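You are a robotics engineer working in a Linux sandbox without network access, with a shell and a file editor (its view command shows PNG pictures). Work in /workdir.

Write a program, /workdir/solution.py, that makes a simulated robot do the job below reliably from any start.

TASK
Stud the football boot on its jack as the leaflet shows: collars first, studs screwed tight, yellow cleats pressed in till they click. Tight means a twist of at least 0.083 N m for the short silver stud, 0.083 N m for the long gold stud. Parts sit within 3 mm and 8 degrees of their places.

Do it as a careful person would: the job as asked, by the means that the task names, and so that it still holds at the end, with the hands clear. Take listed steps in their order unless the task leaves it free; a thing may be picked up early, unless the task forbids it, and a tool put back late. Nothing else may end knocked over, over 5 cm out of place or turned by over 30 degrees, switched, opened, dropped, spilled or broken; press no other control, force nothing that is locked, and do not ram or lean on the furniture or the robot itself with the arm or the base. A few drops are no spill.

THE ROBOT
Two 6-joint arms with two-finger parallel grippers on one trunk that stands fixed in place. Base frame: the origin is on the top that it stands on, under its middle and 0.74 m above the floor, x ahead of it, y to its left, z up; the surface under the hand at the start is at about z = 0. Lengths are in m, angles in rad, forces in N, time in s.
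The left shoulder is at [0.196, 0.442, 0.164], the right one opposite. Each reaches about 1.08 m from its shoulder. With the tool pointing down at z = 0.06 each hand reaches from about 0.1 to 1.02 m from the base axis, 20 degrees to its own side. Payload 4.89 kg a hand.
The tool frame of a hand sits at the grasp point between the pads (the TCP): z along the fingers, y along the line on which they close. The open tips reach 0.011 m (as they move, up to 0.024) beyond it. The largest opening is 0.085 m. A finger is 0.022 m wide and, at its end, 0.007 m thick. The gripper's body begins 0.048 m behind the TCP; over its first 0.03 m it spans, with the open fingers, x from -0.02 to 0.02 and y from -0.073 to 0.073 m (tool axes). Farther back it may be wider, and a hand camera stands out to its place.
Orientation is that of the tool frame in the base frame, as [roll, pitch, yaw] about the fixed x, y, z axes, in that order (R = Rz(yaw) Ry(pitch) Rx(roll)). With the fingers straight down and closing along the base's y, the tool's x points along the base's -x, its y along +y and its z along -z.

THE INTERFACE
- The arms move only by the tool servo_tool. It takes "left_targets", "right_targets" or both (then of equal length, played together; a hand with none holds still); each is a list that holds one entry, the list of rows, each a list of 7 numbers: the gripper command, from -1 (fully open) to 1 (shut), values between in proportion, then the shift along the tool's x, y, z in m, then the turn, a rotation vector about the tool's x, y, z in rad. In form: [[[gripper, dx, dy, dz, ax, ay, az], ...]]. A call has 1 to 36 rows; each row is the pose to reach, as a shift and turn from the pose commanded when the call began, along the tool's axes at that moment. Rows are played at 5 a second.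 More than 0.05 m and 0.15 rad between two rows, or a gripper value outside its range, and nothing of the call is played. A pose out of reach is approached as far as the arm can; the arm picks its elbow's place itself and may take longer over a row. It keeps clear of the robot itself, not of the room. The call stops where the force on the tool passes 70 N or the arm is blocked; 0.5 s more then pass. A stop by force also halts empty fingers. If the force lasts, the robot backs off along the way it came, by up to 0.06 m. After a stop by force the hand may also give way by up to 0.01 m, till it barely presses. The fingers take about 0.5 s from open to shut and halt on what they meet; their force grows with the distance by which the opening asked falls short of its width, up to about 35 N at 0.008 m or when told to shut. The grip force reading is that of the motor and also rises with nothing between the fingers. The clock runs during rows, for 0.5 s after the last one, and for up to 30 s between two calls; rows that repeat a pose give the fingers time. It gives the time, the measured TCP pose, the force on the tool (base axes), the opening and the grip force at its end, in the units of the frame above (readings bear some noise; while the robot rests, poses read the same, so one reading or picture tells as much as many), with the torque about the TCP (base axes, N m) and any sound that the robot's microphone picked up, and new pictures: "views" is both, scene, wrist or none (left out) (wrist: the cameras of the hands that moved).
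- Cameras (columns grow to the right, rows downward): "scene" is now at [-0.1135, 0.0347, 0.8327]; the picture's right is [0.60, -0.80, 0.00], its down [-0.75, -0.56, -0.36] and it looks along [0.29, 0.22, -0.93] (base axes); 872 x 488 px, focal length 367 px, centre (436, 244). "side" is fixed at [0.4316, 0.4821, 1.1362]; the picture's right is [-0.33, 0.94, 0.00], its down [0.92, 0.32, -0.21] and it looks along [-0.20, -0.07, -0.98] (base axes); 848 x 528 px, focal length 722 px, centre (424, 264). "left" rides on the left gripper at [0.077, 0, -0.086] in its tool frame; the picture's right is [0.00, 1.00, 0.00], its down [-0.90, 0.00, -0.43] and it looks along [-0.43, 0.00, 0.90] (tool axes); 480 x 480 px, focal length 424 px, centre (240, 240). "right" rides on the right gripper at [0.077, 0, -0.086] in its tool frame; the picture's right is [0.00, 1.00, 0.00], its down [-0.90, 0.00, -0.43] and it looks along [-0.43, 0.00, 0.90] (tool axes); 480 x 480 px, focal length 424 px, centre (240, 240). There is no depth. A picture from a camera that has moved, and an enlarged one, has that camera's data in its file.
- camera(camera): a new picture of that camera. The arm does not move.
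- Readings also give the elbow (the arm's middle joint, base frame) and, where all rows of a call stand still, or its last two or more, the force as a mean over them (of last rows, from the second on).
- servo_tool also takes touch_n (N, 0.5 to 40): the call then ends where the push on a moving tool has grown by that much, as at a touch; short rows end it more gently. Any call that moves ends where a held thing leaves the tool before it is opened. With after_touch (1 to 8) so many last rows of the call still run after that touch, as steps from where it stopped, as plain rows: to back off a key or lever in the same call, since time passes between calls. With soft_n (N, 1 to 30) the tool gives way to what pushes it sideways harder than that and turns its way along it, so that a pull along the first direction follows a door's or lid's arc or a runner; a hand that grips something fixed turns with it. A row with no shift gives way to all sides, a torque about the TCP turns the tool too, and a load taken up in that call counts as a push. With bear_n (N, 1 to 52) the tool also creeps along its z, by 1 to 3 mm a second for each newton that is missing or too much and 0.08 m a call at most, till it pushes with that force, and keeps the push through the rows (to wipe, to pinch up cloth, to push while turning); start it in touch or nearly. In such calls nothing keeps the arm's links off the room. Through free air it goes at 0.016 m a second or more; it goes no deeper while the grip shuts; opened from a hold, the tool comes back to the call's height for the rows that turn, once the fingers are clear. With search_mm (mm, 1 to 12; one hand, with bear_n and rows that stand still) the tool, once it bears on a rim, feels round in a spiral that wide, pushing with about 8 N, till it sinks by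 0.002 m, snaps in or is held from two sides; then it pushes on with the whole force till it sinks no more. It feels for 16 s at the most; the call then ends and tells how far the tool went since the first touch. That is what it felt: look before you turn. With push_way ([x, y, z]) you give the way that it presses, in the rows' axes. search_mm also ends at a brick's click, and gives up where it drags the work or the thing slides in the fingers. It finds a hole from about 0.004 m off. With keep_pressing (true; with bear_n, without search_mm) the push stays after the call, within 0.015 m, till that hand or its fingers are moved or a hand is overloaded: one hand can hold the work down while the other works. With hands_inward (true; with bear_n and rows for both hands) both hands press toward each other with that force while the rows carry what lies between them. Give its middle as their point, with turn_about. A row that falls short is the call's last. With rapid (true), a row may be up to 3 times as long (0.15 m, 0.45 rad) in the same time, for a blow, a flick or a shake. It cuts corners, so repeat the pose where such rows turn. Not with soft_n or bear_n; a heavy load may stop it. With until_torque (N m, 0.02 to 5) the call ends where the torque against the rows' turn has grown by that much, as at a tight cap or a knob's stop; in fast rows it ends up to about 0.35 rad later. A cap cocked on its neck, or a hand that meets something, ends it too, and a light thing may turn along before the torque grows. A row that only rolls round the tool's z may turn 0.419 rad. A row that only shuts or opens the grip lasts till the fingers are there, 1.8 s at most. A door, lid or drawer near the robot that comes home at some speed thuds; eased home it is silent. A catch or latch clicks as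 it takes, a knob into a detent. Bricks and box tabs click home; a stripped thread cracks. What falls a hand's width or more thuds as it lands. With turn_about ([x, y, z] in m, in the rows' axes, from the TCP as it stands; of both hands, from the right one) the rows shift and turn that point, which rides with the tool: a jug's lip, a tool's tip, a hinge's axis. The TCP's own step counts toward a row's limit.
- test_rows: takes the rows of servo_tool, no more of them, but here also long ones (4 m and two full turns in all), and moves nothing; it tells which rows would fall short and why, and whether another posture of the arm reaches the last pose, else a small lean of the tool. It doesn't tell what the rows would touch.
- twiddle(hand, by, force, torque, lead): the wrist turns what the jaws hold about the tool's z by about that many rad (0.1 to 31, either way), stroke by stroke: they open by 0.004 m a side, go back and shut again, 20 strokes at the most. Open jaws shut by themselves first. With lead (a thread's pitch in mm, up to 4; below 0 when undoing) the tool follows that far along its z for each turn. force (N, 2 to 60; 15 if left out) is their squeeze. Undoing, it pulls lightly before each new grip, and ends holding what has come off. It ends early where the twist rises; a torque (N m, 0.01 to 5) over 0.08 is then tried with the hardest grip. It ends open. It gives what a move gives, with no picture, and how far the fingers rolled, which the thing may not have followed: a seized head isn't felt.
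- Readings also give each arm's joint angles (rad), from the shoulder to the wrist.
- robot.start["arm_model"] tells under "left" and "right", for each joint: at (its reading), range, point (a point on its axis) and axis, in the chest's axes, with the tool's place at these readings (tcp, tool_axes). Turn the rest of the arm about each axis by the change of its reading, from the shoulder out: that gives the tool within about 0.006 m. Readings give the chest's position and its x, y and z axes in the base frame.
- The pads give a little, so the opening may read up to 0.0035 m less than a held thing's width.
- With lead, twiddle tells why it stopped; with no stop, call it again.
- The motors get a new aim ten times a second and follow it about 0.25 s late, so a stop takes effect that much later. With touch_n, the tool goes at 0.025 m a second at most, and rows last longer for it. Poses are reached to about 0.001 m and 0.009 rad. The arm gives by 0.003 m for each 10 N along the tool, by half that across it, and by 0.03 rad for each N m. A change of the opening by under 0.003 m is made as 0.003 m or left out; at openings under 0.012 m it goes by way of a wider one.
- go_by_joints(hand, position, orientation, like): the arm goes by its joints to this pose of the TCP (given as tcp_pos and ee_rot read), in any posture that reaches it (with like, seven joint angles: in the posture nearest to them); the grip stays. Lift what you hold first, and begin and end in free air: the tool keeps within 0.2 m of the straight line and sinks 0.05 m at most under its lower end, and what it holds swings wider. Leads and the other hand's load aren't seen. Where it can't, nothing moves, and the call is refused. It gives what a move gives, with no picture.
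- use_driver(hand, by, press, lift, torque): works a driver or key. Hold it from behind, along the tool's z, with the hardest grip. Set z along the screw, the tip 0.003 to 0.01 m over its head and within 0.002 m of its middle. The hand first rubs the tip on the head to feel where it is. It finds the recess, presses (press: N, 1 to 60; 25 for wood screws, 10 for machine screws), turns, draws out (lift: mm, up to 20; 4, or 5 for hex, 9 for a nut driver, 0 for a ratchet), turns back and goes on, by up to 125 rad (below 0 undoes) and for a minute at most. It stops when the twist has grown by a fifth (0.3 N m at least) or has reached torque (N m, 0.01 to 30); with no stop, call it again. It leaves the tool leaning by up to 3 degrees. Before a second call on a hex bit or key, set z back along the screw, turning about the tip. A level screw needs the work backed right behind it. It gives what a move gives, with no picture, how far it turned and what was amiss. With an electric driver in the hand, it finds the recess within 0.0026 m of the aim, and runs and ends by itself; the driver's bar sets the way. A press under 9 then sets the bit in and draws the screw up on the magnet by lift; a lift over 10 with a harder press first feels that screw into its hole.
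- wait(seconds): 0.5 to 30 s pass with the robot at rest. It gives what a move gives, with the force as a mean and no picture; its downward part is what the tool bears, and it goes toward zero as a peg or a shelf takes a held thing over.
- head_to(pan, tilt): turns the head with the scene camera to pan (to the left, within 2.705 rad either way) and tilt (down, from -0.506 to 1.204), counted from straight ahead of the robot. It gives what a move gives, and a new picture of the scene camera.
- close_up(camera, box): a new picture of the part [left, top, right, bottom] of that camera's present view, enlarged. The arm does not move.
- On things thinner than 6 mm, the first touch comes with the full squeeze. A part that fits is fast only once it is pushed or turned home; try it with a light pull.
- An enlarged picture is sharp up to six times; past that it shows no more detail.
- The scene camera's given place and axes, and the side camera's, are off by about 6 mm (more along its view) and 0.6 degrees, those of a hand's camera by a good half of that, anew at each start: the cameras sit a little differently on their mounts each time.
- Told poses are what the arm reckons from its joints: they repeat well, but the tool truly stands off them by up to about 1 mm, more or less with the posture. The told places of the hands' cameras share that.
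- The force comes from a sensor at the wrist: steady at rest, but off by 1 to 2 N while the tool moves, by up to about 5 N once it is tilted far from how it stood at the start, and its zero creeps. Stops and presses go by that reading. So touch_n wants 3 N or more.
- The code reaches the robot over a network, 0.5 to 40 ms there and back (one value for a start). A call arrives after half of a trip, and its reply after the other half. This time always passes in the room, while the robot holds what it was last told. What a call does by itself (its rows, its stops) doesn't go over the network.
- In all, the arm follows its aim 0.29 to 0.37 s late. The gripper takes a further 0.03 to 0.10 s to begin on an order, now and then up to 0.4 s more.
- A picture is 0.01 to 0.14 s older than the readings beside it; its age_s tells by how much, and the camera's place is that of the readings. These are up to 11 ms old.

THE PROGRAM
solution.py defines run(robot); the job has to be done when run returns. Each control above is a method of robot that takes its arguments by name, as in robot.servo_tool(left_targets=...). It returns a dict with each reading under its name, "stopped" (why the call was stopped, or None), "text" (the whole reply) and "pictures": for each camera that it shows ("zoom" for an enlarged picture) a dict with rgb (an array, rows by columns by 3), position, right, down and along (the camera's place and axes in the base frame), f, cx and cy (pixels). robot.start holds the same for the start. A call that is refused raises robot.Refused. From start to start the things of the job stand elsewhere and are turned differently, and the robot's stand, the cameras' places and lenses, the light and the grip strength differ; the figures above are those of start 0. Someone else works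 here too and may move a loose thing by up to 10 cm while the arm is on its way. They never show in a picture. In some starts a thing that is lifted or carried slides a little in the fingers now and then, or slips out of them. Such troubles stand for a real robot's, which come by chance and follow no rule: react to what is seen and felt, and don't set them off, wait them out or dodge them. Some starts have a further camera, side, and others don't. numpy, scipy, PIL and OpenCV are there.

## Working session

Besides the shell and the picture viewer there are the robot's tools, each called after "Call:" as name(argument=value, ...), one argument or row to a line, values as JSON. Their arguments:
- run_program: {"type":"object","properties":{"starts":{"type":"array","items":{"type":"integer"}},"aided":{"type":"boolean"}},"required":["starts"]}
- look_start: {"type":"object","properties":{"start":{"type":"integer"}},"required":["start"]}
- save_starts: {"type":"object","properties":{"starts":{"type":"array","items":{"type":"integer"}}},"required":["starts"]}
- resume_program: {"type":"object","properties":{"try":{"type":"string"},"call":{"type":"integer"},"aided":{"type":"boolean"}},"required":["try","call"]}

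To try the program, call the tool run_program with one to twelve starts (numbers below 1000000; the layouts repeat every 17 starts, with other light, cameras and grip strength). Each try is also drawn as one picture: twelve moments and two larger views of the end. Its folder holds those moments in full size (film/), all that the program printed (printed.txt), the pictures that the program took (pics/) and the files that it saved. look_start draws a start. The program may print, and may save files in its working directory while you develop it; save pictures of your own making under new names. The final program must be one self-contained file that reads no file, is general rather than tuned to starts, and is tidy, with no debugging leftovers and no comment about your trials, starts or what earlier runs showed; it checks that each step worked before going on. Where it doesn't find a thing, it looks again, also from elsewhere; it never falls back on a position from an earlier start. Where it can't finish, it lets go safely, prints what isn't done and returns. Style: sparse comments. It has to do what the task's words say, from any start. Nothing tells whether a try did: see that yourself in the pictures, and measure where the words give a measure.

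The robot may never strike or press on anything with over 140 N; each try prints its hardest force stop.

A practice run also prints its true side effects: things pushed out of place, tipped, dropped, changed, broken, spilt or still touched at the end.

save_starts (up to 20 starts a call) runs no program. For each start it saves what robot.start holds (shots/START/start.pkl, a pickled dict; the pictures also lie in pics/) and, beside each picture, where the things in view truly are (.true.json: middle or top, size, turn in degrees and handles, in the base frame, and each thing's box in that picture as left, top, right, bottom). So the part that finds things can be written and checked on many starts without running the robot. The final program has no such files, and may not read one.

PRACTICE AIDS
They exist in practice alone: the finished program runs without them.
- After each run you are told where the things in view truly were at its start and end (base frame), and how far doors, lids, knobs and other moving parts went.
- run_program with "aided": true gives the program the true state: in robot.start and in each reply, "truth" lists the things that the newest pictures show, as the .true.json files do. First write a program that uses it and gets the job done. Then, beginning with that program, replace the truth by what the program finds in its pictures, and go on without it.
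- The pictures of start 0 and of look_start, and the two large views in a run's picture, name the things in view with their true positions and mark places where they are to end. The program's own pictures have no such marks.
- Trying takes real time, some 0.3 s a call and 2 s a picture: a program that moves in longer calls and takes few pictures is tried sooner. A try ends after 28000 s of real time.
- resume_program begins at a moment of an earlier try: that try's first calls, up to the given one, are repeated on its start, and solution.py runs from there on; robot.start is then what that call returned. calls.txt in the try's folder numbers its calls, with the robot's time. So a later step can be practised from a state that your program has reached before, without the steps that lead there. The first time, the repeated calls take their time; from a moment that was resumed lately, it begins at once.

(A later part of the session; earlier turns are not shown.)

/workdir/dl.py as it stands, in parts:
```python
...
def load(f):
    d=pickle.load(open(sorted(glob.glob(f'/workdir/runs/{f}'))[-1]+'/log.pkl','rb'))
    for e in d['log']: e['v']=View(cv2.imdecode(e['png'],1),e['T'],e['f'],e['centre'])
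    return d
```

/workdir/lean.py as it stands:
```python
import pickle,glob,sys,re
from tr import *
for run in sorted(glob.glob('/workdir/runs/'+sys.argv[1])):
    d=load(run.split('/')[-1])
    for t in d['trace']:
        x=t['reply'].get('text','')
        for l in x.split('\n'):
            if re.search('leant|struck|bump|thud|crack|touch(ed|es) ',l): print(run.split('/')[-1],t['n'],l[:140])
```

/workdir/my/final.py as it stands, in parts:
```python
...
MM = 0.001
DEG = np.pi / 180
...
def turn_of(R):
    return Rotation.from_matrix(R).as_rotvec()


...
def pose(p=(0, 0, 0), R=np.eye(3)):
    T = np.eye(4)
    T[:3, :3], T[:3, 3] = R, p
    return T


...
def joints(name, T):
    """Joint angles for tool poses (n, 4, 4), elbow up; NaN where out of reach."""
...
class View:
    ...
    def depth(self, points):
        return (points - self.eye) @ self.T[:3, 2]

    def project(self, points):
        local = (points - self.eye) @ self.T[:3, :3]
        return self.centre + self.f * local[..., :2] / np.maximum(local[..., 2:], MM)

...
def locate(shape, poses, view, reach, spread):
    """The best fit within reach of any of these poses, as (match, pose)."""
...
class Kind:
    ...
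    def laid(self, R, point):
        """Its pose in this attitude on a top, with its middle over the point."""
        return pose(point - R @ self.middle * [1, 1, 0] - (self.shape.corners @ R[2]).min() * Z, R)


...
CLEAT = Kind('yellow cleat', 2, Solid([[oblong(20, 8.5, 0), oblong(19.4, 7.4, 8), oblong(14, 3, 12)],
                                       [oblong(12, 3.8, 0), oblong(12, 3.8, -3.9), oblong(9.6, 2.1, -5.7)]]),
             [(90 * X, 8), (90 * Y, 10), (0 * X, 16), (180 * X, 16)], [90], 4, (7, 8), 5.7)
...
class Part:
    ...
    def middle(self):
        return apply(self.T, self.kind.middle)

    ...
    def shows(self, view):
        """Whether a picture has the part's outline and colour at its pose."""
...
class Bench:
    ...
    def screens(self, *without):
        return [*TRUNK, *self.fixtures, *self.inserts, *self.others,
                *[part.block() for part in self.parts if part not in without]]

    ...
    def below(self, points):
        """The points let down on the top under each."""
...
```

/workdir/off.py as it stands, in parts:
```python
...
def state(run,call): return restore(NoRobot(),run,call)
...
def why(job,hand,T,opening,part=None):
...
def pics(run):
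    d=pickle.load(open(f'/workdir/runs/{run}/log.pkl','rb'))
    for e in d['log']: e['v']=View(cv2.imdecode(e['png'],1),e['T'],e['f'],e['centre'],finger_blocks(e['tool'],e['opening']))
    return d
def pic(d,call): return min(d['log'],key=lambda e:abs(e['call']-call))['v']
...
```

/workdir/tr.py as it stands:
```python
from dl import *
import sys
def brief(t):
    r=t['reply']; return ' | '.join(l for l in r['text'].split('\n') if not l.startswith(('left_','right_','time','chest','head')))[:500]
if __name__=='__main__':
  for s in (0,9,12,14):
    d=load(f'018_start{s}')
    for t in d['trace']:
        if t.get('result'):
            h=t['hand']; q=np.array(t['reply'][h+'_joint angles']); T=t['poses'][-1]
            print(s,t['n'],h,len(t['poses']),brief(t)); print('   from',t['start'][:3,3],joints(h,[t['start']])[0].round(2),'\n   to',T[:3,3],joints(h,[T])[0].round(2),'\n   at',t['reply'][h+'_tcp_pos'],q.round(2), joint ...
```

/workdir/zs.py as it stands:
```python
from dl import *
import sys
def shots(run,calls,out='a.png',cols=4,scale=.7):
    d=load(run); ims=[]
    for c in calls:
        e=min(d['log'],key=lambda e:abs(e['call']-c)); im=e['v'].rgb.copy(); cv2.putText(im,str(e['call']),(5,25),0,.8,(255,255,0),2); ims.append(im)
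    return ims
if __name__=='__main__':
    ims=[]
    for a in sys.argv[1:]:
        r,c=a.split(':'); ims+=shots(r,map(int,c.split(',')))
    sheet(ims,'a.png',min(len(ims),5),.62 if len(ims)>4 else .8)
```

Call:
run_program(
  starts=[64,66,67,68,69,70,71,82],
  aided=true,
)

```text
start 64: the program ran to its end; ended at 2917 s after 1793 calls; force stops 0; side effects: none; picture: runs/036_start64/film.png
truly, at the start (base frame, m): red stud collar middle [0.337, 0.304, 0.016], turned -93.0 degrees; red stud collar middle [0.335, 0.34, 0.02], turned -90.0 degrees; red stud collar middle [0.35, 0.392, 0.016], turned -84.0 degrees; red stud collar middle [0.378, 0.291, 0.012], turned -93.0 degrees; red stud collar middle [0.382, 0.341, 0.016], turned -98.0 degrees; red stud collar middle [0.395, 0.39, 0.02], turned -90.0 degrees; short silver stud middle [0.274, -0.182, 0.006], turned 167.0 degrees; short silver stud middle [0.261, 0.077, 0.006], turned -151.0 degrees; short silver stud middle [0.282, 0.123, 0.006], turned 129.0 degrees; short silver stud middle [0.395, -0.27, 0.006], turned -53.0 degrees; long gold stud middle [0.349, 0.03, 0.006], turned 26.0 degrees; long gold stud middle [0.217, -0.231, 0.006], turned 72.0 degrees; yellow cleat middle [0.516, 0.009, 0.004], turned 36.0 degrees; yellow cleat middle [0.481, 0.065, 0.004], turned -88.0 degrees; leaflet middle [0.639, 0.1, 0.133], turned -90.0 degrees; small brush wheel middle [0.395, -0.355, 0.017], turned -90.0 degrees
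truly, at the end (base frame, m): red stud collar middle [0.431, 0.074, 0.122], turned -88.0 degrees; red stud collar middle [0.422, 0.184, 0.122], turned -174.0 degrees; red stud collar middle [0.388, 0.184, 0.122], turned -89.0 degrees; red stud collar middle [0.379, 0.074, 0.122], turned 3.0 degrees; red stud collar middle [0.428, 0.024, 0.122], turned -136.0 degrees; red stud collar middle [0.386, 0.024, 0.122], turned -168.0 degrees; short silver stud middle [0.431, 0.074, 0.125], turned -113.0 degrees; short silver stud middle [0.386, 0.024, 0.125], turned 142.0 degrees; short silver stud middle [0.429, 0.024, 0.125], turned -38.0 degrees; short silver stud middle [0.379, 0.074, 0.125], turned -129.0 degrees; long gold stud middle [0.422, 0.184, 0.128], turned -159.0 degrees; long gold stud middle [0.388, 0.184, 0.128], turned -38.0 degrees; yellow cleat middle [0.406, 0.049, 0.121], turned 90.0 degrees; yellow cleat middle [0.409, -0.006, 0.121], turned 90.0 degrees
Held up: dropped on purpose
Held up: dropped on purpose
Held up: the fingers missed a short silver stud
Held up: dropped on purpose
Held up: dropped on purpose
Held up: dropped on purpose
Held up: dropped on purpose
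Held up: a red collar is out of reach
Held up: dropped on purpose
Held up: dropped on purpose
The boot is studded.
troubles 10 calls 1793

start 66: the program ran to its end; ended at 3311 s after 1884 calls; force stops 0; side effects: none; picture: runs/036_start66/film.png
truly, at the start (base frame, m): red stud collar middle [0.352, 0.293, 0.012], turned -84.0 degrees; red stud collar middle [0.335, 0.34, 0.02], turned -90.0 degrees; red stud collar middle [0.348, 0.39, 0.016], turned -89.0 degrees; red stud collar middle [0.395, 0.29, 0.02], turned -90.0 degrees; red stud collar middle [0.379, 0.352, 0.012], turned -96.0 degrees; red stud collar middle [0.395, 0.39, 0.02], turned -90.0 degrees; short silver stud middle [0.263, -0.178, 0.006], turned 78.0 degrees; short silver stud middle [0.239, 0.079, 0.006], turned 27.0 degrees; short silver stud middle [0.568, -0.262, 0.006], turned 133.0 degrees; short silver stud middle [0.612, -0.046, 0.006], turned 16.0 degrees; long gold stud middle [0.269, -0.051, 0.006], turned -85.0 degrees; long gold stud middle [0.407, -0.251, 0.006], turned -91.0 degrees; yellow cleat middle [0.634, -0.088, 0.004], turned -47.0 degrees; yellow cleat middle [0.524, -0.058, 0.004], turned 148.0 degrees; leaflet middle [0.597, 0.225, 0.133], turned -88.0 degrees; small brush wheel middle [0.395, -0.355, 0.017], turned -90.0 degrees
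truly, at the end (base frame, m): red stud collar middle [0.431, 0.074, 0.122], turned 171.0 degrees; red stud collar middle [0.385, 0.024, 0.122], turned 109.0 degrees; red stud collar middle [0.379, 0.074, 0.122], turned -14.0 degrees; red stud collar middle [0.422, 0.184, 0.122], turned -144.0 degrees; red stud collar middle [0.428, 0.024, 0.122], turned -18.0 degrees; red stud collar middle [0.388, 0.184, 0.122], turned -142.0 degrees; short silver stud middle [0.429, 0.024, 0.125], turned 140.0 degrees; short silver stud middle [0.379, 0.074, 0.125], turned -28.0 degrees; short silver stud middle [0.431, 0.074, 0.125], turned 47.0 degrees; short silver stud middle [0.386, 0.024, 0.125], turned -88.0 degrees; long gold stud middle [0.422, 0.184, 0.128], turned 151.0 degrees; long gold stud middle [0.388, 0.184, 0.128], turned -27.0 degrees; yellow cleat middle [0.406, 0.049, 0.121], turned -89.0 degrees; yellow cleat middle [0.409, -0.006, 0.121], turned -90.0 degrees
Held up: dropped on purpose
Held up: a yellow cleat is not where it should be
Held up: stopped in row 4 (left hand): the held thing left the tool; the commanded pose is now the measured one
Held up: dropped on purpose
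Held up: dropped on purpose
Held up: dropped on purpose
Held up: dropped on purpose
Held up: a part slipped out
Held up: dropped on purpose
Held up: stopped in row 5 (right hand): the held thing left the tool; the commanded pose is now the measured one
Held up: dropped on purpose
Held up: dropped on purpose
The boot is studded.
troubles 12 calls 1884

start 67: the program ran to its end; ended at 2922 s after 1636 calls; force stops 0; side effects: none; picture: runs/036_start67/film.png
truly, at the start (base frame, m): red stud collar middle [0.335, 0.44, 0.02], turned -90.0 degrees; red stud collar middle [0.335, 0.49, 0.02], turned -90.0 degrees; red stud collar middle [0.351, 0.527, 0.012], turned -88.0 degrees; red stud collar middle [0.395, 0.441, 0.02], turned -86.0 degrees; red stud collar middle [0.376, 0.487, 0.012], turned -116.0 degrees; red stud collar middle [0.395, 0.54, 0.02], turned -90.0 degrees; short silver stud middle [0.429, -0.095, 0.006], turned 116.0 degrees; short silver stud middle [0.228, -0.001, 0.006], turned 82.0 degrees; short silver stud middle [0.303, -0.113, 0.006], turned 37.0 degrees; short silver stud middle [0.319, 0.213, 0.006], turned 54.0 degrees; long gold stud middle [0.183, -0.053, 0.006], turned -178.0 degrees; long gold stud middle [0.22, 0.052, 0.006], turned -54.0 degrees; yellow cleat middle [0.442, 0.126, 0.004], turned 60.0 degrees; yellow cleat middle [0.49, 0.2, 0.004], turned -166.0 degrees; leaflet middle [0.639, 0.25, 0.133], turned -90.0 degrees; small brush wheel middle [0.395, -0.205, 0.017], turned -90.0 degrees
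truly, at the end (base frame, m): red stud collar middle [0.379, 0.224, 0.122], turned -60.0 degrees; red stud collar middle [0.431, 0.224, 0.122], turned -60.0 degrees; red stud collar middle [0.385, 0.174, 0.122], turned -175.0 degrees; red stud collar middle [0.388, 0.334, 0.122], turned -141.0 degrees; red stud collar middle [0.532, 0.38, 0.004], turned -44.0 degrees; red stud collar middle [0.422, 0.334, 0.122], turned -133.0 degrees; short silver stud middle [0.395, -0.04, 0.016], turned 62.0 degrees; short silver stud middle [0.431, 0.224, 0.125], turned 168.0 degrees; short silver stud middle [0.386, 0.174, 0.125], turned 109.0 degrees; short silver stud middle [0.379, 0.224, 0.125], turned 109.0 degrees; long gold stud middle [0.422, 0.334, 0.128], turned -102.0 degrees; long gold stud middle [0.388, 0.334, 0.128], turned -156.0 degrees; yellow cleat middle [0.406, 0.199, 0.121], turned 90.0 degrees; yellow cleat middle [0.409, 0.144, 0.121], turned -89.0 degrees
Held up: a short silver stud is not where it should be
Held up: dropped on purpose
Held up: dropped on purpose
Held up: dropped on purpose
Held up: the fingers missed a red collar
Held up: a red collar is out of reach
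Held up: the fingers missed a red collar
Held up: the fingers missed a red collar
Held up: the fingers missed a red collar
Held up: the fingers missed a red collar
Held up: the fingers missed a red collar
Held up: the fingers missed a red collar
Held up: a red collar is out of reach
Held up: a red collar is out of reach
Held up: dropped on purpose
Not done: 1 of 6 red collars, 1 of 4 short silver studs
troubles 15 calls 1636

start 68: the program ran to its end; ended at 2747 s after 1626 calls; force stops 0; side effects: none; picture: runs/036_start68/film.png
truly, at the start (base frame, m): red stud collar middle [0.286, 0.404, 0.016], turned -81.0 degrees; red stud collar middle [0.306, 0.453, 0.012], turned -93.0 degrees; red stud collar middle [0.285, 0.49, 0.02], turned -90.0 degrees; red stud collar middle [0.345, 0.39, 0.02], turned -90.0 degrees; red stud collar middle [0.345, 0.44, 0.02], turned -90.0 degrees; red stud collar middle [0.345, 0.49, 0.02], turned -90.0 degrees; short silver stud middle [0.235, 0.091, 0.006], turned 105.0 degrees; short silver stud middle [0.136, -0.002, 0.006], turned -148.0 degrees; short silver stud middle [0.468, -0.047, 0.006], turned 132.0 degrees; short silver stud middle [0.461, 0.07, 0.006], turned -128.0 degrees; long gold stud middle [0.184, -0.067, 0.006], turned 13.0 degrees; long gold stud middle [0.269, 0.183, 0.006], turned -58.0 degrees; yellow cleat middle [0.304, 0.138, 0.004], turned -119.0 degrees; yellow cleat middle [0.418, 0.098, 0.004], turned -178.0 degrees; leaflet middle [0.589, 0.199, 0.133], turned -90.0 degrees
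truly, at the end (base frame, m): red stud collar middle [0.336, 0.124, 0.122], turned -84.0 degrees; red stud collar middle [0.379, 0.124, 0.122], turned 108.0 degrees; red stud collar middle [0.381, 0.174, 0.122], turned -9.0 degrees; red stud collar middle [0.338, 0.284, 0.122], turned -144.0 degrees; red stud collar middle [0.329, 0.174, 0.122], turned -144.0 degrees; red stud collar middle [0.372, 0.285, 0.122], turned -129.0 degrees; short silver stud middle [0.329, 0.174, 0.125], turned 52.0 degrees; short silver stud middle [0.381, 0.174, 0.125], turned 15.0 degrees; short silver stud middle [0.336, 0.124, 0.125], turned -40.0 degrees; short silver stud middle [0.379, 0.124, 0.125], turned -38.0 degrees; long gold stud middle [0.372, 0.284, 0.128], turned 83.0 degrees; long gold stud middle [0.338, 0.284, 0.128], turned 76.0 degrees; yellow cleat middle [0.356, 0.149, 0.121], turned -90.0 degrees; yellow cleat middle [0.359, 0.094, 0.121], turned -90.0 degrees
Held up: dropped on purpose
Held up: the fingers missed a yellow cleat
Held up: dropped on purpose
Held up: dropped on purpose
Held up: dropped on purpose
Held up: dropped on purpose
Held up: dropped on purpose
Held up: dropped on purpose
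Held up: dropped on purpose
Held up: dropped on purpose
Held up: dropped on purpose
Held up: dropped on purpose
The boot is studded.
troubles 12 calls 1626

start 69: the program ran to its end; ended at 2496 s after 1501 calls; force stops 0; side effects: none; picture: runs/036_start69/film.png
truly, at the start (base frame, m): red stud collar middle [0.335, 0.44, 0.02], turned -90.0 degrees; red stud collar middle [0.344, 0.475, 0.012], turned -87.0 degrees; red stud collar middle [0.335, 0.54, 0.02], turned -90.0 degrees; red stud collar middle [0.395, 0.44, 0.02], turned -90.0 degrees; red stud collar middle [0.395, 0.49, 0.02], turned -90.0 degrees; red stud collar middle [0.378, 0.538, 0.012], turned -100.0 degrees; short silver stud middle [0.249, 0.316, 0.006], turned 136.0 degrees; short silver stud middle [0.197, 0.023, 0.006], turned 56.0 degrees; short silver stud middle [0.456, -0.128, 0.006], turned -2.0 degrees; short silver stud middle [0.16, -0.037, 0.006], turned -94.0 degrees; long gold stud middle [0.272, 0.266, 0.006], turned 172.0 degrees; long gold stud middle [0.209, 0.162, 0.006], turned 48.0 degrees; yellow cleat middle [0.498, 0.207, 0.004], turned -109.0 degrees; yellow cleat middle [0.376, 0.135, 0.004], turned 146.0 degrees; leaflet middle [0.635, 0.234, 0.133], turned -90.0 degrees
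truly, at the end (base frame, m): red stud collar middle [0.431, 0.224, 0.122], turned -72.0 degrees; red stud collar middle [0.429, 0.173, 0.122], turned -160.0 degrees; red stud collar middle [0.379, 0.224, 0.122], turned 168.0 degrees; red stud collar middle [0.422, 0.334, 0.122], turned -144.0 degrees; red stud collar middle [0.389, 0.334, 0.122], turned -158.0 degrees; red stud collar middle [0.386, 0.174, 0.122], turned 146.0 degrees; short silver stud middle [0.386, 0.174, 0.125], turned 109.0 degrees; short silver stud middle [0.379, 0.224, 0.125], turned -75.0 degrees; short silver stud middle [0.431, 0.224, 0.125], turned -13.0 degrees; short silver stud middle [0.429, 0.174, 0.125], turned -88.0 degrees; long gold stud middle [0.422, 0.334, 0.128], turned 20.0 degrees; long gold stud middle [0.388, 0.334, 0.128], turned 138.0 degrees; yellow cleat middle [0.406, 0.199, 0.121], turned 90.0 degrees; yellow cleat middle [0.409, 0.144, 0.121], turned -90.0 degrees
Held up: dropped on purpose
Held up: dropped on purpose
Held up: dropped on purpose
The boot is studded.
troubles 3 calls 1501

start 70: the program ran to its end; ended at 4144 s after 2234 calls; force stops 0; side effects: none; picture: runs/036_start70/film.png
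truly, at the start (base frame, m): red stud collar middle [0.285, 0.44, 0.02], turned -90.0 degrees; red stud collar middle [0.298, 0.496, 0.016], turned -93.0 degrees; red stud collar middle [0.304, 0.542, 0.012], turned -92.0 degrees; red stud collar middle [0.345, 0.44, 0.02], turned -90.0 degrees; red stud collar middle [0.346, 0.489, 0.02], turned -83.0 degrees; red stud collar middle [0.342, 0.525, 0.016], turned -95.0 degrees; short silver stud middle [0.2, 0.079, 0.006], turned 95.0 degrees; short silver stud middle [0.206, 0.228, 0.006], turned -37.0 degrees; short silver stud middle [0.088, 0.008, 0.006], turned 117.0 degrees; short silver stud middle [0.22, 0.015, 0.006], turned 134.0 degrees; long gold stud middle [0.326, 0.132, 0.006], turned 68.0 degrees; long gold stud middle [0.399, -0.113, 0.006], turned -61.0 degrees; yellow cleat middle [0.464, -0.086, 0.004], turned -174.0 degrees; yellow cleat middle [0.415, 0.178, 0.004], turned 32.0 degrees; leaflet middle [0.591, 0.242, 0.133], turned -89.0 degrees; small brush wheel middle [0.345, -0.205, 0.017], turned -90.0 degrees
truly, at the end (base frame, m): red stud collar middle [0.329, 0.224, 0.122], turned -9.0 degrees; red stud collar middle [0.371, 0.334, 0.122], turned 22.0 degrees; red stud collar middle [0.335, 0.174, 0.122], turned 179.0 degrees; red stud collar middle [0.338, 0.334, 0.122], turned -146.0 degrees; red stud collar middle [0.381, 0.224, 0.122], turned 166.0 degrees; red stud collar middle [0.378, 0.174, 0.122], turned 10.0 degrees; short silver stud middle [0.336, 0.174, 0.125], turned 50.0 degrees; short silver stud middle [0.381, 0.224, 0.125], turned -71.0 degrees; short silver stud middle [0.329, 0.224, 0.125], turned -160.0 degrees; short silver stud middle [0.379, 0.174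, 0.125], turned -71.0 degrees; long gold stud middle [0.338, 0.334, 0.128], turned 49.0 degrees; long gold stud middle [0.372, 0.334, 0.128], turned 81.0 degrees; yellow cleat middle [0.359, 0.144, 0.121], turned -91.0 degrees; yellow cleat middle [0.214, -0.195, 0.008], turned -70.0 degrees
Held up: dropped on purpose
Held up: dropped on purpose
Held up: dropped on purpose
Held up: dropped on purpose
Held up: a yellow cleat is not where it should be
Held up: dropped on purpose
Held up: dropped on purpose
Held up: dropped on purpose
Held up: dropped on purpose
Held up: dropped on purpose
Held up: dropped on purpose
Held up: dropped on purpose
Not done: 1 of 2 yellow cleats
troubles 12 calls 2234

start 71: the program ran to its end; ended at 3123 s after 1816 calls; force stops 0; side effects: none; picture: runs/036_start71/film.png
truly, at the start (base frame, m): red stud collar middle [0.285, 0.19, 0.02], turned -90.0 degrees; red stud collar middle [0.284, 0.241, 0.02], turned -86.0 degrees; red stud collar middle [0.285, 0.29, 0.02], turned -90.0 degrees; red stud collar middle [0.328, 0.186, 0.012], turned -87.0 degrees; red stud collar middle [0.326, 0.234, 0.012], turned -81.0 degrees; red stud collar middle [0.342, 0.277, 0.016], turned -83.0 degrees; short silver stud middle [0.102, -0.193, 0.006], turned -121.0 degrees; short silver stud middle [0.534, -0.278, 0.006], turned -20.0 degrees; short silver stud middle [0.188, -0.171, 0.006], turned -130.0 degrees; short silver stud middle [0.23, 0.014, 0.006], turned -121.0 degrees; long gold stud middle [0.347, -0.381, 0.006], turned 13.0 degrees; long gold stud middle [0.273, -0.044, 0.006], turned -86.0 degrees; yellow cleat middle [0.25, -0.135, 0.004], turned -47.0 degrees; yellow cleat middle [0.436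, -0.045, 0.004], turned -164.0 degrees; leaflet middle [0.588, 0.019, 0.133], turned -88.0 degrees; small brush wheel middle [0.345, -0.455, 0.017], turned -90.0 degrees
truly, at the end (base frame, m): red stud collar middle [0.338, 0.084, 0.122], turned -99.0 degrees; red stud collar middle [0.371, 0.084, 0.122], turned -159.0 degrees; red stud collar middle [0.329, -0.026, 0.122], turned -12.0 degrees; red stud collar middle [0.336, -0.076, 0.122], turned -92.0 degrees; red stud collar middle [0.381, -0.026, 0.122], turned -15.0 degrees; red stud collar middle [0.378, -0.076, 0.122], turned -81.0 degrees; short silver stud middle [0.381, -0.026, 0.125], turned -129.0 degrees; short silver stud middle [0.378, -0.076, 0.125], turned 22.0 degrees; short silver stud middle [0.329, -0.026, 0.125], turned -10.0 degrees; short silver stud middle [0.335, -0.076, 0.125], turned -101.0 degrees; long gold stud middle [0.338, 0.084, 0.128], turned -101.0 degrees; long gold stud middle [0.372, 0.084, 0.128], turned -40.0 degrees; yellow cleat middle [0.359, -0.106, 0.121], turned 90.0 degrees; yellow cleat middle [0.459, -0.195, 0.004], turned -159.0 degrees
Held up: a short silver stud is not where it should be
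Held up: the arm was held up
Held up: the arm was held up
Held up: stopped in row 4 (right hand): the held thing left the tool; the commanded pose is now the measured one
Held up: dropped on purpose
Held up: dropped on purpose
Held up: stopped in row 10 (right hand): the held thing left the tool; the commanded pose is now the measured one
Held up: a yellow cleat is out of reach
Held up: a yellow cleat is out of reach
Held up: a yellow cleat is out of reach
Held up: stopped in row 10 (left hand): the held thing left the tool; the commanded pose is now the measured one
Held up: dropped on purpose
Held up: dropped on purpose
Held up: a short silver stud is not where it should be
Held up: the fingers met something
Held up: the arm was held up
Held up: a short silver stud is not where it should be
Held up: a short silver stud is not where it should be
Held up: a short silver stud is not where it should be
Held up: a short silver stud is not where it should be
Held up: a short silver stud is not where it should be
Held up: the fingers met something
Held up: a short silver stud is not where it should be
Held up: the fingers met something
Held up: the fingers met something
Held up: the fingers met something
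Held up: a short silver stud is not where it should be
Held up: a short silver stud is not where it should be
Held up: a short silver stud is not where it should be
Held up: dropped on purpose
Held up: dropped on purpose
Not done: 1 of 2 yellow cleats
troubles 31 calls 1816

start 82: the program ran to its end; ended at 2709 s after 1578 calls; force stops 0; side effects: none; picture: runs/036_start82/film.png
truly, at the start (base frame, m): red stud collar middle [0.235, 0.34, 0.02], turned -90.0 degrees; red stud collar middle [0.249, 0.376, 0.012], turned -86.0 degrees; red stud collar middle [0.251, 0.42, 0.012], turned -89.0 degrees; red stud collar middle [0.295, 0.34, 0.02], turned -90.0 degrees; red stud collar middle [0.295, 0.39, 0.02], turned -90.0 degrees; red stud collar middle [0.295, 0.44, 0.02], turned -90.0 degrees; short silver stud middle [0.086, -0.193, 0.006], turned -148.0 degrees; short silver stud middle [0.142, 0.034, 0.006], turned -162.0 degrees; long gold stud middle [0.203, 0.169, 0.006], turned -93.0 degrees; long gold stud middle [0.351, 0.042, 0.006], turned 159.0 degrees; yellow cleat middle [0.371, 0.14, 0.004], turned -165.0 degrees; yellow cleat middle [0.407, 0.013, 0.004], turned -179.0 degrees; leaflet middle [0.543, 0.151, 0.133], turned -89.0 degrees
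truly, at the end (base frame, m): red stud collar middle [0.331, 0.124, 0.122], turned 6.0 degrees; red stud collar middle [0.286, 0.074, 0.122], turned -138.0 degrees; red stud collar middle [0.329, 0.074, 0.122], turned -114.0 degrees; red stud collar middle [0.322, 0.234, 0.122], turned -118.0 degrees; red stud collar middle [0.28, 0.124, 0.122], turned -9.0 degrees; red stud collar middle [0.288, 0.234, 0.122], turned -98.0 degrees; short silver stud middle [0.286, 0.074, 0.125], turned 36.0 degrees; short silver stud middle [0.329, 0.074, 0.125], turned 114.0 degrees; short silver stud middle [0.279, 0.124, 0.125], turned 83.0 degrees; short silver stud middle [0.331, 0.124, 0.125], turned 169.0 degrees; long gold stud middle [0.322, 0.234, 0.128], turned 22.0 degrees; long gold stud middle [0.288, 0.234, 0.128], turned 83.0 degrees; yellow cleat middle [0.309, 0.044, 0.121], turned -89.0 degrees; yellow cleat middle [0.306, 0.099, 0.121], turned 90.0 degrees
Held up: dropped on purpose
Held up: dropped on purpose
Held up: dropped on purpose
Held up: dropped on purpose
Held up: dropped on purpose
Held up: dropped on purpose
Held up: dropped on purpose
Held up: the fingers missed a short silver stud
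Held up: dropped on purpose
Held up: dropped on purpose
Held up: dropped on purpose
Held up: dropped on purpose
Held up: dropped on purpose
Held up: dropped on purpose
The boot is studded.
troubles 14 calls 1578
```

```bash
cd /workdir; grep -h -o "MB [0-9]*" runs/036_*/notes.txt | sort -k2 -n | tail -2; grep -h SLOW runs/036_*/notes.txt | awk '{print $3, int($4)}' | sort | uniq -c | sort -k2,2 -k3,3n | awk '{printf "%s:%s×%s ", $2,$3,$1}'; echo; python3 lean.py '036*' | grep -v thud | cut -c1-200; echo; grep -v -E "probe|hold |^[0-9]+ seat|STATE|tight|SLOW| set " runs/036_start71/notes.txt | grep -B5 -A3 "held up" | cut -c1-130
```

```text
MB 325
MB 325
mosaic:4×3 places:4×23 places:5×1 places:9×1 places:10×2 places:12×3 plan:5×1 plan:6×1 reach:5×2 reach:6×1 route:5×1 route:6×1 spots:4×4 

184 found yellow  [322.3,-305.4,20.3] lean 90.00 False
184 --- yellow cleat [322.3,-305.4,20.3] direct 0
186 recheck yellow  [81.,25.,11.,79.] [-0.3,-0.2,0.] 0.05
189 pick right cost 4.83 tilt 65.00 w 20.00 19.70 [-1.3,0.7,1.9]
194 resync 5.65
194 TROUBLE the arm was held up
196 resync 5.96
196 TROUBLE the arm was held up
199 put lift 0.00 [-0.2,0.6,-0.1] [-3.3,-0.1,3.5] tilt 66.82 [407.,-173.5,20.3]
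203 found yellow  [409.,-177.2,20.3] lean 90.00 False
203 --- yellow cleat [409.,-177.2,20.3] direct 0
--
756 --- short silver stud [410.2,-199.9,22.5] relay 0
759 recheck short s [83.,35.,2.,10.] [-0.1,0.3,0.] 0.32
761 TROUBLE the fingers met something
762 --- short silver stud [410.1,-199.6,22.5] relay 0
764 resync 3.68
764 TROUBLE the arm was held up
764 --- short silver stud [410.1,-199.6,22.5] relay 0
767 recheck short s [79.,31.,5.,48.] [0.2,-0.5,0.] 0.05
767 TROUBLE a short silver stud is not where it should be
```

```bash
cd /workdir; grep -v -E "probe|hold |^[0-9]+ seat|STATE|tight|SLOW| set " runs/036_start71/notes.txt | awk '/DROP/{n++} n>=4' | head -64 | cut -c1-120
```

```text
744 DROP short silver stud [358.6,-205.9,134.]
745 TROUBLE dropped on purpose
751 found short s [410.1,-199.6,22.5] lean 90.00 False
751 --- short silver stud [410.1,-199.6,22.5] relay 0
754 recheck short s [79.,31.,8.,50.] [0.,-0.3,0.] 0.12
754 TROUBLE a short silver stud is not where it should be
756 found short s [410.2,-199.9,22.5] lean 90.00 False
756 --- short silver stud [410.2,-199.9,22.5] relay 0
759 recheck short s [83.,35.,2.,10.] [-0.1,0.3,0.] 0.32
761 TROUBLE the fingers met something
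762 --- short silver stud [410.1,-199.6,22.5] relay 0
764 resync 3.68
764 TROUBLE the arm was held up
764 --- short silver stud [410.1,-199.6,22.5] relay 0
767 recheck short s [79.,31.,5.,48.] [0.2,-0.5,0.] 0.05
767 TROUBLE a short silver stud is not where it should be
769 found short s [410.7,-200.2,22.5] lean 90.00 False
769 --- short silver stud [410.7,-200.2,22.5] relay 0
772 recheck short s [75.,29.,0.,31.] [-0.2,0.3,0.] 0.05
772 TROUBLE a short silver stud is not where it should be
774 found short s [410.4,-200.,22.5] lean 90.00 False
774 --- short silver stud [410.4,-200.,22.5] relay 0
777 recheck short s [67.,26.,2.,22.] [0.,-0.3,0.] 0.19
777 TROUBLE a short silver stud is not where it should be
779 found short s [410.3,-200.,22.5] lean 90.00 False
779 --- short silver stud [410.3,-200.,22.5] relay 0
781 recheck short s [80.,31.,5.,48.] [-0.2,0.1,0.] 0.07
781 TROUBLE a short silver stud is not where it should be
783 found short s [410.6,-200.1,22.5] lean 90.00 False
783 --- short silver stud [410.6,-200.1,22.5] relay 0
786 resync 1.25
787 recheck short s [75.,30.,2.,21.] [-0.5,0.7,0.] 0.05
787 TROUBLE a short silver stud is not where it should be
789 found short s [409.9,-199.2,22.5] lean 90.00 False
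789 --- short silver stud [409.9,-199.2,22.5] relay 0
792 recheck short s [68.,26.,5.,19.] [0.1,-0.3,0.] 0.17
794 TROUBLE the fingers met something
795 --- short silver stud [410.,-199.5,22.5] relay 0
797 recheck short s [79.,30.,8.,51.] [0.1,-0.4,0.] 0.05
797 TROUBLE a short silver stud is not where it should be
799 found short s [410.2,-199.8,22.5] lean 90.00 False
799 --- short silver stud [410.2,-199.8,22.5] relay 0
802 recheck short s [83.,35.,2.,10.] [-0.,0.3,0.] 0.37
804 TROUBLE the fingers met something
805 --- short silver stud [410.1,-199.5,22.5] relay 0
807 resync 1.40
809 resync 1.51
810 recheck short s [84.,34.,0.,7.] [0.4,-0.2,0.] 0.15
812 TROUBLE the fingers met something
813 --- short silver stud [410.5,-199.7,22.5] relay 0
816 recheck short s [66.,21.,2.,10.] [-0.5,-0.5,-0.] 0.28
818 TROUBLE the fingers met something
819 --- short silver stud [410.,-200.2,22.5] relay 0
821 recheck short s [67.,26.,2.,22.] [0.4,-0.2,0.] 0.35
821 TROUBLE a short silver stud is not where it should be
823 found short s [410.6,-200.,22.5] lean 90.00 False
823 --- short silver stud [410.6,-200.,22.5] relay 0
826 recheck short s [71.,26.,-1.,20.] [-0.1,0.2,0.] 0.49
826 TROUBLE a short silver stud is not where it should be
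828 found short s [410.3,-200.2,22.5] lean 90.00 False
828 --- short silver stud [410.3,-200.2,22.5] relay 0
830 recheck short s [72.,29.,1.,47.] [-0.,0.2,0.] 0.30
830 TROUBLE a short silver stud is not where it should be
832 found short s [410.4,-199.9,22.5] lean 90.00 False
```

```bash
cd /workdir; cat > dg.py <<'E'
from off import *
d=pickle.load(open('runs/036_start71/log.pkl','rb'))
job=state('036_start71',184); hand=job.hands[0]
for n in (190,191,192,193,194,195,196,763,764):
    t=d['trace'][n-1]; r=t['reply']
    if 'poses' not in t: print(n,t['name']); continue
    A=t['poses'][-1]; M=pose(r['right_tcp_pos'],Rotation.from_euler('xyz',r['right_ee_rot']).as_matrix())
    print(n,len(t['poses']),(A[:3,3]/MM).round(0),A[:3,2].round(2),A[:3,0].round(2),'miss',((M-A)[:3,3]/MM).round(1),(turn_of(M[:3,:3]@A[:3,:3].T)/DEG).round(1),'F',r['right_ft_force'],r['right_ft_torque'],'q',joints('right',[A])[0].round(2),r['right_joint angles'],why(job,hand,A,.02))
    extra=[l for l in r['text'].split('\n') if not l.startswith(('left','right','chest','head','time'))]
    if extra: print('    ',extra)
E
python3 dg.py | cut -c1-330
```

```text
190 3 [ 342. -311.   50.] [-0.87  0.25 -0.42] [-0.41  0.12  0.91] miss [-0.2 -0.4 -0.3] [0.2 0.3 0. ] F [-2.4, 2.1, 1.1] [-0.14, -0.3, 0.17] q [-0.18  0.45  2.    1.32  1.48  0.04] [-0.178, 0.457, 0.0, 2.002, 1.321, 1.478, 0.042] 
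191 19 [ 405. -301.   96.] [-0.    0.42 -0.91] [ 0.   -0.91 -0.42] miss [-0.  -0.4  0.4] [ 0.  -0.1  0. ] F [-2.0, -0.8, 0.6] [0.06, -0.27, -0.09] q [-0.35 -0.2   2.46  2.1   1.17 -1.95] [-0.351, -0.201, 0.0, 2.457, 2.101, 1.168, -1.957] 
192 close_up
193 4 [ 405. -282.   48.] [ 0.    0.39 -0.92] [ 0.01 -0.92 -0.39] miss [ 1.7 -1.9  8.8] [ 0.4 -0.3 -0.1] F [-1.7, -2.8, 26.9] [0.32, -0.12, -0.07] q [-0.27 -0.06  2.52  2.35  1.18 -1.87] [-0.284, -0.082, 0.0, 2.515, 2.32, 1.175, -1.883] 
194 2 [ 405. -282.   48.] [ 0.    0.39 -0.92] [ 0.01 -0.92 -0.39] miss [ 1.6 -1.8  8.7] [ 0.4 -0.4 -0.2] F [-1.8, -2.4, 26.7] [0.36, -0.14, -0.07] q [-0.27 -0.06  2.52  2.35  1.18 -1.87] [-0.284, -0.082, 0.0, 2.515, 2.32, 1.173, -1.883] 
195 23 [ 439. -231.   67.] [-0.44  0.8  -0.39] [-0.2   0.34  0.92] miss [-1.6  1.4 -9.2] [-0.5  0.4  0.1] F [-3.1, -0.1, 2.0] [-0.19, -0.28, -0.33] q [-0.29  0.41  2.05  1.43  0.87  0.36] [-0.286, 0.428, 0.0, 2.059, 1.461, 0.873, 0.375] 
196 2 [ 439. -231.   67.] [-0.44  0.8  -0.39] [-0.2   0.34  0.92] miss [-1.6  1.4 -9.3] [-0.5  0.4  0. ] F [-2.9, 0.2, 2.1] [-0.22, -0.29, -0.3] q [-0.29  0.41  2.05  1.43  0.87  0.36] [-0.286, 0.428, 0.0, 2.059, 1.461, 0.874, 0.374] 
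763 30 [360. 700. 520.] [ 0.  0. -1.] [-0.88 -0.48 -0.  ] miss [    0.8 -1399.6    -0.5] [  0.1  -0.2 -57.2] F [-0.4, 1.0, 1.2] [-0.12, -0.08, 0.02] q [1.19  nan  nan  nan 1.57 0.69] [-1.082, -0.147, 0.0, 1.25, 1.105, 1.569, -0.585] joint [1.2 nan nan nan 1.6 0.7]
764 2 [360. 700. 520.] [ 0.  0. -1.] [-0.88 -0.48 -0.  ] miss [    0.6 -1399.8    -0.5] [  0.1  -0.2 -57.2] F [-0.5, 0.9, 1.2] [-0.11, -0.1, 0.01] q [1.19  nan  nan  nan 1.57 0.69] [-1.084, -0.147, 0.0, 1.25, 1.105, 1.569, -0.586] joint [1.2 nan nan nan 1.6 0.7]
```

```bash
cd /workdir; grep -E "^(1[0-9][0-9]|20[0-9]) " runs/036_start71/notes.txt | grep -E "TROUBLE|hold|seat|put " | tail -8 | cut -c1-120; grep -E "DROP|TROUBLE|searched|found yellow" runs/036_start70/notes.txt | tail -9 | cut -c1-100; grep -B1 -A12 "DROP yellow" runs/036_start71/notes.txt | grep -v STATE | head -14 | cut -c1-100;  grep -B3 -A3 "out of reach" runs/036_start71/notes.txt | grep -v STATE | head -8 | cut -c1-100; python3 zs.py 036_start71:192,759,767,810
```

```text
150 put lift 0.00 [-0.5,-0.5,0.2] [-0.4,0.1,1.5] tilt -0.11 [365.2,-176.,22.5]
157 TROUBLE a short silver stud is not where it should be
180 put lift 0.00 [-0.3,-0.3,-0.4] [0.,-0.3,0.3] tilt 0.17 [319.6,-304.3,20.3]
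192 hold 0.73 [-0.2,0.1,-0.1] [-0.1,-1.5,0.3] 19.70
192 seat 0.49 [0.3,-0.,-0.]
194 TROUBLE the arm was held up
196 TROUBLE the arm was held up
199 put lift 0.00 [-0.2,0.6,-0.1] [-3.3,-0.1,3.5] tilt 66.82 [407.,-173.5,20.3]
1035 searched 1
1043 DROP short silver stud [310.7,158.4,170.8]
1044 TROUBLE dropped on purpose
1064 DROP short silver stud [250.,79.9,110.2]
1065 TROUBLE dropped on purpose
1287 DROP short silver stud [310.5,89.,206.1]
1288 TROUBLE dropped on purpose
2037 DROP long gold stud [346.9,311.4,214.1]
2038 TROUBLE dropped on purpose
274 pick right cost 6.19 tilt 25.00 w 20.00 19.70 [0.1,1.2,0.8]
276 DROP yellow cleat [425.8,-196.8,71.8]
277 TROUBLE dropped on purpose
281 found yellow  [435.8,-194.6,4.3] lean 90.00 False
283 found short s [392.6,-262.8,22.5] lean 90.00 False
283 --- short silver stud [392.6,-262.8,22.5] direct 0
286 recheck short s [70.,27.,-0.,7.] [-0.4,-0.,0.] 0.10
289 pick right cost 4.76 tilt 55.00 w 15.00 14.90 [-1.9,0.6,1.8]
292 hold 0.77 [-0.2,0.1,-0.2] [-17.7,-0.4,-23.3] 14.90
292 seat 0.92 [0.8,-0.1,0.2]
295 probe [0.,0.,0.] 0.08 [-0.8,-0.2,0.3]
296 put lift 7.13 [-0.8,-0.5,-0.7] [1.6,0.7,-0.7] tilt -35.01 [285.4,-290.4,16.2]
--
1777 pick right cost 5.01 tilt 0.00 w 8.50 8.40 [0.3,1.2,0.3]
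359 --- yellow cleat [435.8,-194.6,4.3] relay 0
359 TROUBLE a yellow cleat is out of reach
363 found yellow  [435.2,-196.9,4.3] lean 90.00 False
370 --- yellow cleat [435.2,-196.9,4.3] relay 0
370 TROUBLE a yellow cleat is out of reach
375 found yellow  [435.3,-197.,4.3] lean 90.00 False
382 --- yellow cleat [435.3,-197.,4.3] relay 0
382 TROUBLE a yellow cleat is out of reach
```

View /workdir/my/a.png

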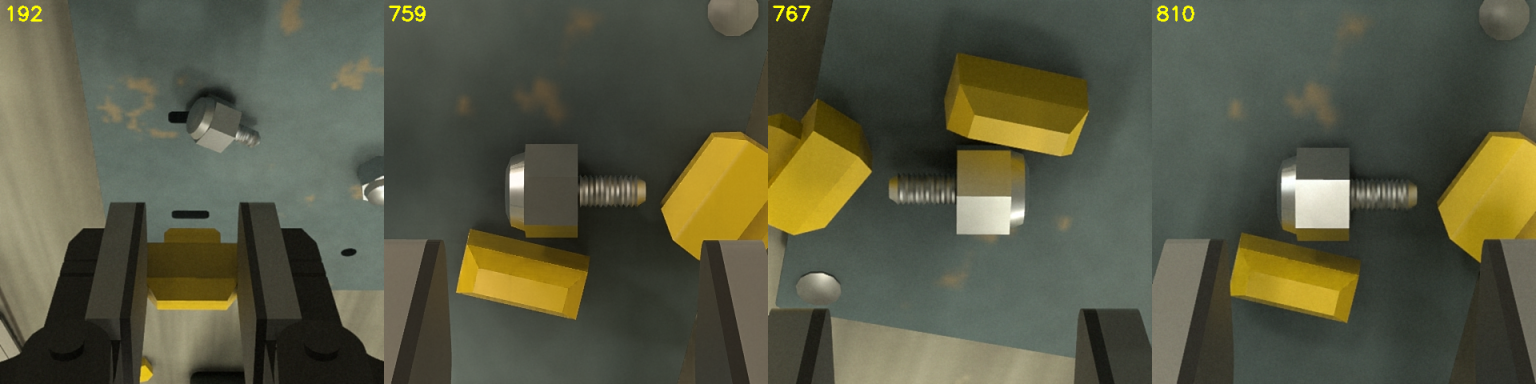

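```bash
cd /workdir; grep -E "DROP|TROUBLE|searched|found yellow" runs/036_start70/notes.txt | head -24 | tail -16 | cut -c1-100; cat > dg.py <<'E'
from off import *
d=pics('036_start70'); P=np.array([.214,-.195,.008]); ims=[]
for e in d['log']:
    uv=e['v'].project(P)
    if e['call']>330 and e['box'] is not None and (abs(uv-240)<200).all() and e['v'].depth(P)>0: ims.append((e['call'],e['v'].rgb))
print([c for c,_ in ims]); ims=ims[:2]
d=pics('036_start67')
import re
calls=[int(l.split()[0]) for l in open('runs/036_start67/notes.txt') if 'missed a red' in l]; print(calls)
ims+=[(c,pic(d,c-3).rgb) for c in calls[:6]]
W=np.zeros((720,1440,3),np.uint8)
for i,(c,m) in enumerate(ims): W[i//4*360:i//4*360+360,i%4*360:i%4*360+360]=cv2.putText(cv2.resize(m,(360,360)),str(c),(5,25),0,.8,(255,255,0),2)
cv2.imwrite('my/a.png',W[...,::-1])
E
python3 dg.py;  grep -v -E "probe|hold |^[0-9]+ seat|STATE|tight|SLOW| set " runs/036_start67/notes.txt | grep -B3 "missed a red" | grep -E "pick|---|recheck" | cut -c1-110
```

```text
282 TROUBLE dropped on purpose
316 DROP short silver stud [276.8,40.,81.]
317 TROUBLE dropped on purpose
352 DROP yellow cleat [223.1,-144.2,78.5]
353 TROUBLE dropped on purpose
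358 found yellow  [214.2,-194.4,4.3] lean 90.00 False
399 TROUBLE a yellow cleat is not where it should be
434 DROP red collar [366.7,436.3,135.4]
435 TROUBLE dropped on purpose
486 DROP red collar [388.2,368.8,193.1]
487 TROUBLE dropped on purpose
620 searched 1
643 DROP short silver stud [192.3,35.3,58.7]
644 TROUBLE dropped on purpose
813 searched 1
892 searched 1
[337, 358, 359, 399, 402, 410, 411, 783, 924, 995]
[441, 451, 460, 469, 484, 493, 504]
436 recheck red col [88.,24.,69.,40.] [-3.2,-0.1,-0.] 12.96
438 recheck red col [87.,25.,72.,40.] [-0.7,-0.3,-0.] 3.68
441 pick left cost 4.91 tilt 0.59 w 19.55 0.00 [-0.3,0.6,1.2]
445 --- red collar [531.7,382.8,8.3] direct 0
448 recheck red col [87.,25.,73.,41.] [-3.2,-1.1,-0.] 11.37
451 pick left cost 7.03 tilt 4.94 w 19.60 0.00 [-0.5,0.6,1.6]
454 --- red collar [531.9,379.9,8.3] relay 0
457 recheck red col [87.,25.,73.,41.] [-2.8,0.2,-0.] 11.00
460 pick left cost 7.89 tilt 5.72 w 19.55 0.00 [-0.1,0.2,1.4]
463 --- red collar [531.4,383.9,8.4] relay 0
466 recheck red col [87.,25.,73.,41.] [-1.7,-0.5,-0.] 3.27
469 pick left cost 10.21 tilt 2.11 w 19.57 0.00 [-0.2,0.5,1.3]
477 recheck red col [88.,26.,71.,41.] [-3.1,-0.9,-0.] 9.32
481 recheck red col [88.,24.,72.,40.] [-0.2,1.2,-0.] 1.42
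484 pick left cost 12.16 tilt 3.47 w 19.40 0.00 [-0.6,0.5,0.9]
487 --- red collar [532.3,382.4,8.3] relay 0
490 recheck red col [88.,25.,73.,41.] [-3.3,0.1,-0.] 10.34
493 pick left cost 13.78 tilt 5.03 w 19.50 0.00 [-0.2,0.5,1.6]
499 recheck red col [89.,25.,65.,36.] [-4.4,0.2,-0.] 16.63
501 recheck red col [88.,26.,74.,41.] [1.,-1.2,-0.] 5.71
504 pick left cost 16.25 tilt 7.71 w 19.52 0.00 [0.,1.1,1.]
```

View /workdir/my/a.png

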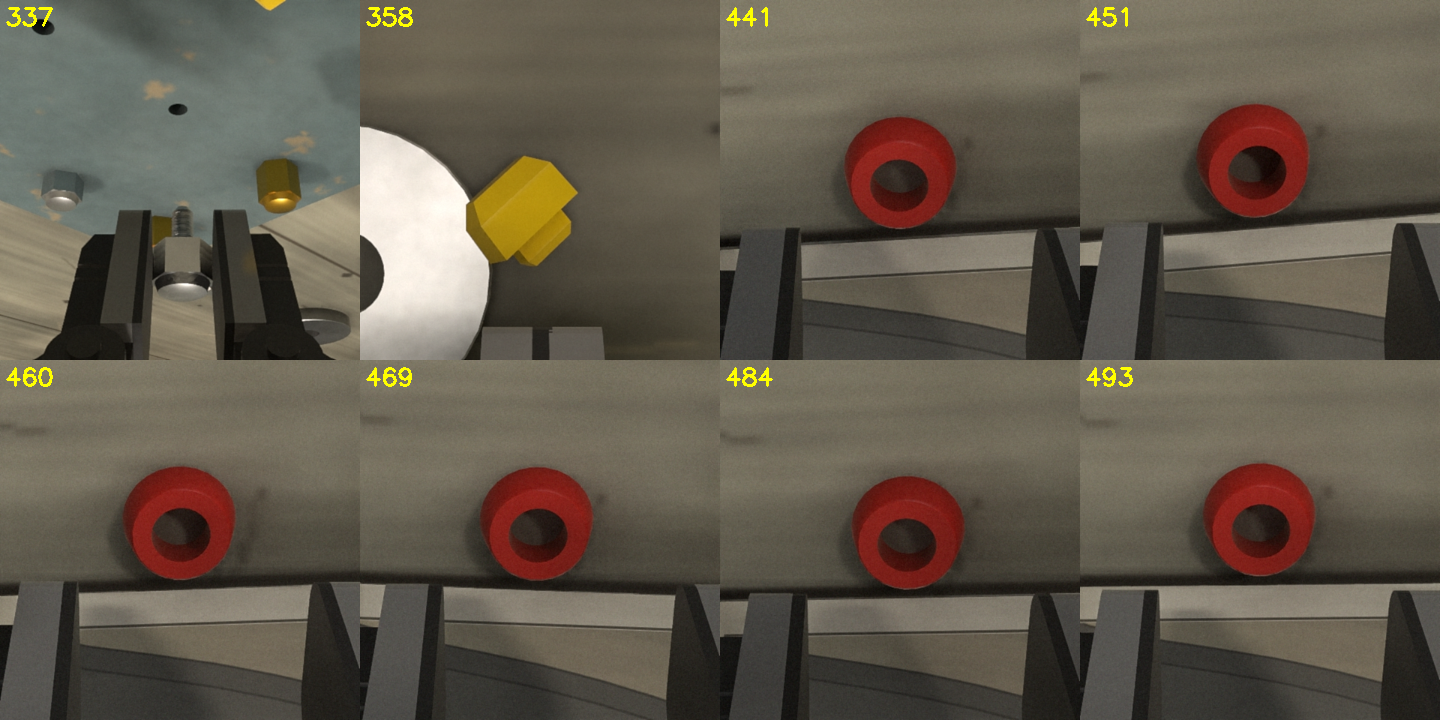

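```bash
cd /workdir; cat > dg.py <<'E'
from off import *
d=pics('036_start70'); P=np.array([.214,-.195,.006]); b=state('036_start70',399).bench
print([(t['centre'],t['tilt'],t['yaw']) for e in d['log'] if e['call']==402 for t in e['truth'] if 'cleat' in t['name']])
for c in (358,399,402,410,411,783,924,995):
    v=pic(d,c); v.screens+=b.screens(); out=[]
    for tilt in (0,.1,.25):
        T=locate(CLEAT.shape,[CLEAT.laid(R,b.below(P)) for R in CLEAT.rests],v,.011,[2*MM,2*MM,0,tilt,tilt,.1])[1]
        p=Part(CLEAT,T); out.append('%s %s %s z%s'%(p.shows(v),np.round(getattr(p,'stat',[0,0])[:2],2),(p.middle()/MM).round(0),T[2,:3].round(2)))
    print(c,*out,sep=' | ')
E
python3 dg.py
```

```text
[([0.404, 0.035, 0.019], 0, -90.0), ([0.214, -0.195, 0.008], 81, -70.0)]
358 | True [0.77 0.25] [ 214. -195.    4.] z[-0.  1.  0.] | True [0.83 0.27] [ 214. -195.    5.] z[0.35 0.93 0.13] | True [0.83 0.28] [ 214. -195.    5.] z[0.39 0.91 0.14]
399 | False [0.65 0.11] [ 212. -195.    4.] z[0. 1. 0.] | True [0.82 0.24] [ 212. -196.    5.] z[0.36 0.91 0.22] | True [0.82 0.25] [ 212. -196.    5.] z[0.36 0.91 0.22]
402 | False [0.62 0.18] [ 215. -195.    4.] z[-0.  1.  0.] | True [0.71 0.21] [ 214. -195.    5.] z[-0.15  0.98  0.16] | False [0.69 0.2 ] [ 215. -195.    5.] z[0.   0.99 0.13]
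410 | False [0.63 0.17] [ 215. -195.    4.] z[-0.  1.  0.] | True [0.74 0.2 ] [ 214. -194.    5.] z[-0.09  0.99  0.09] | True [0.75 0.21] [ 214. -194.    5.] z[-0.16  0.98  0.09]
411 | False [0.65 0.18] [ 215. -195.    4.] z[-0.  1.  0.] | True [0.71 0.19] [ 215. -195.    5.] z[0.02 0.99 0.1 ] | True [0.71 0.19] [ 215. -195.    5.] z[0.02 0.99 0.11]
783 | False [0.66 0.19] [ 215. -195.    4.] z[-0.  1.  0.] | True [0.72 0.21] [ 214. -195.    5.] z[-0.2   0.97  0.12] | True [0.7 0.2] [ 215. -195.    5.] z[0.02 0.99 0.11]
924 | False [0.67 0.19] [ 215. -195.    4.] z[-0.  1.  0.] | True [0.71 0.2 ] [ 215. -195.    5.] z[0.01 0.99 0.11] | True [0.71 0.2 ] [ 215. -195.    5.] z[0.01 0.99 0.12]
995 | False [0.68 0.19] [ 214. -195.    4.] z[-0.  1.  0.] | True [0.72 0.19] [ 214. -195.    5.] z[0.02 0.99 0.12] | True [0.72 0.2 ] [ 214. -195.    5.] z[0.03 0.99 0.13]
```

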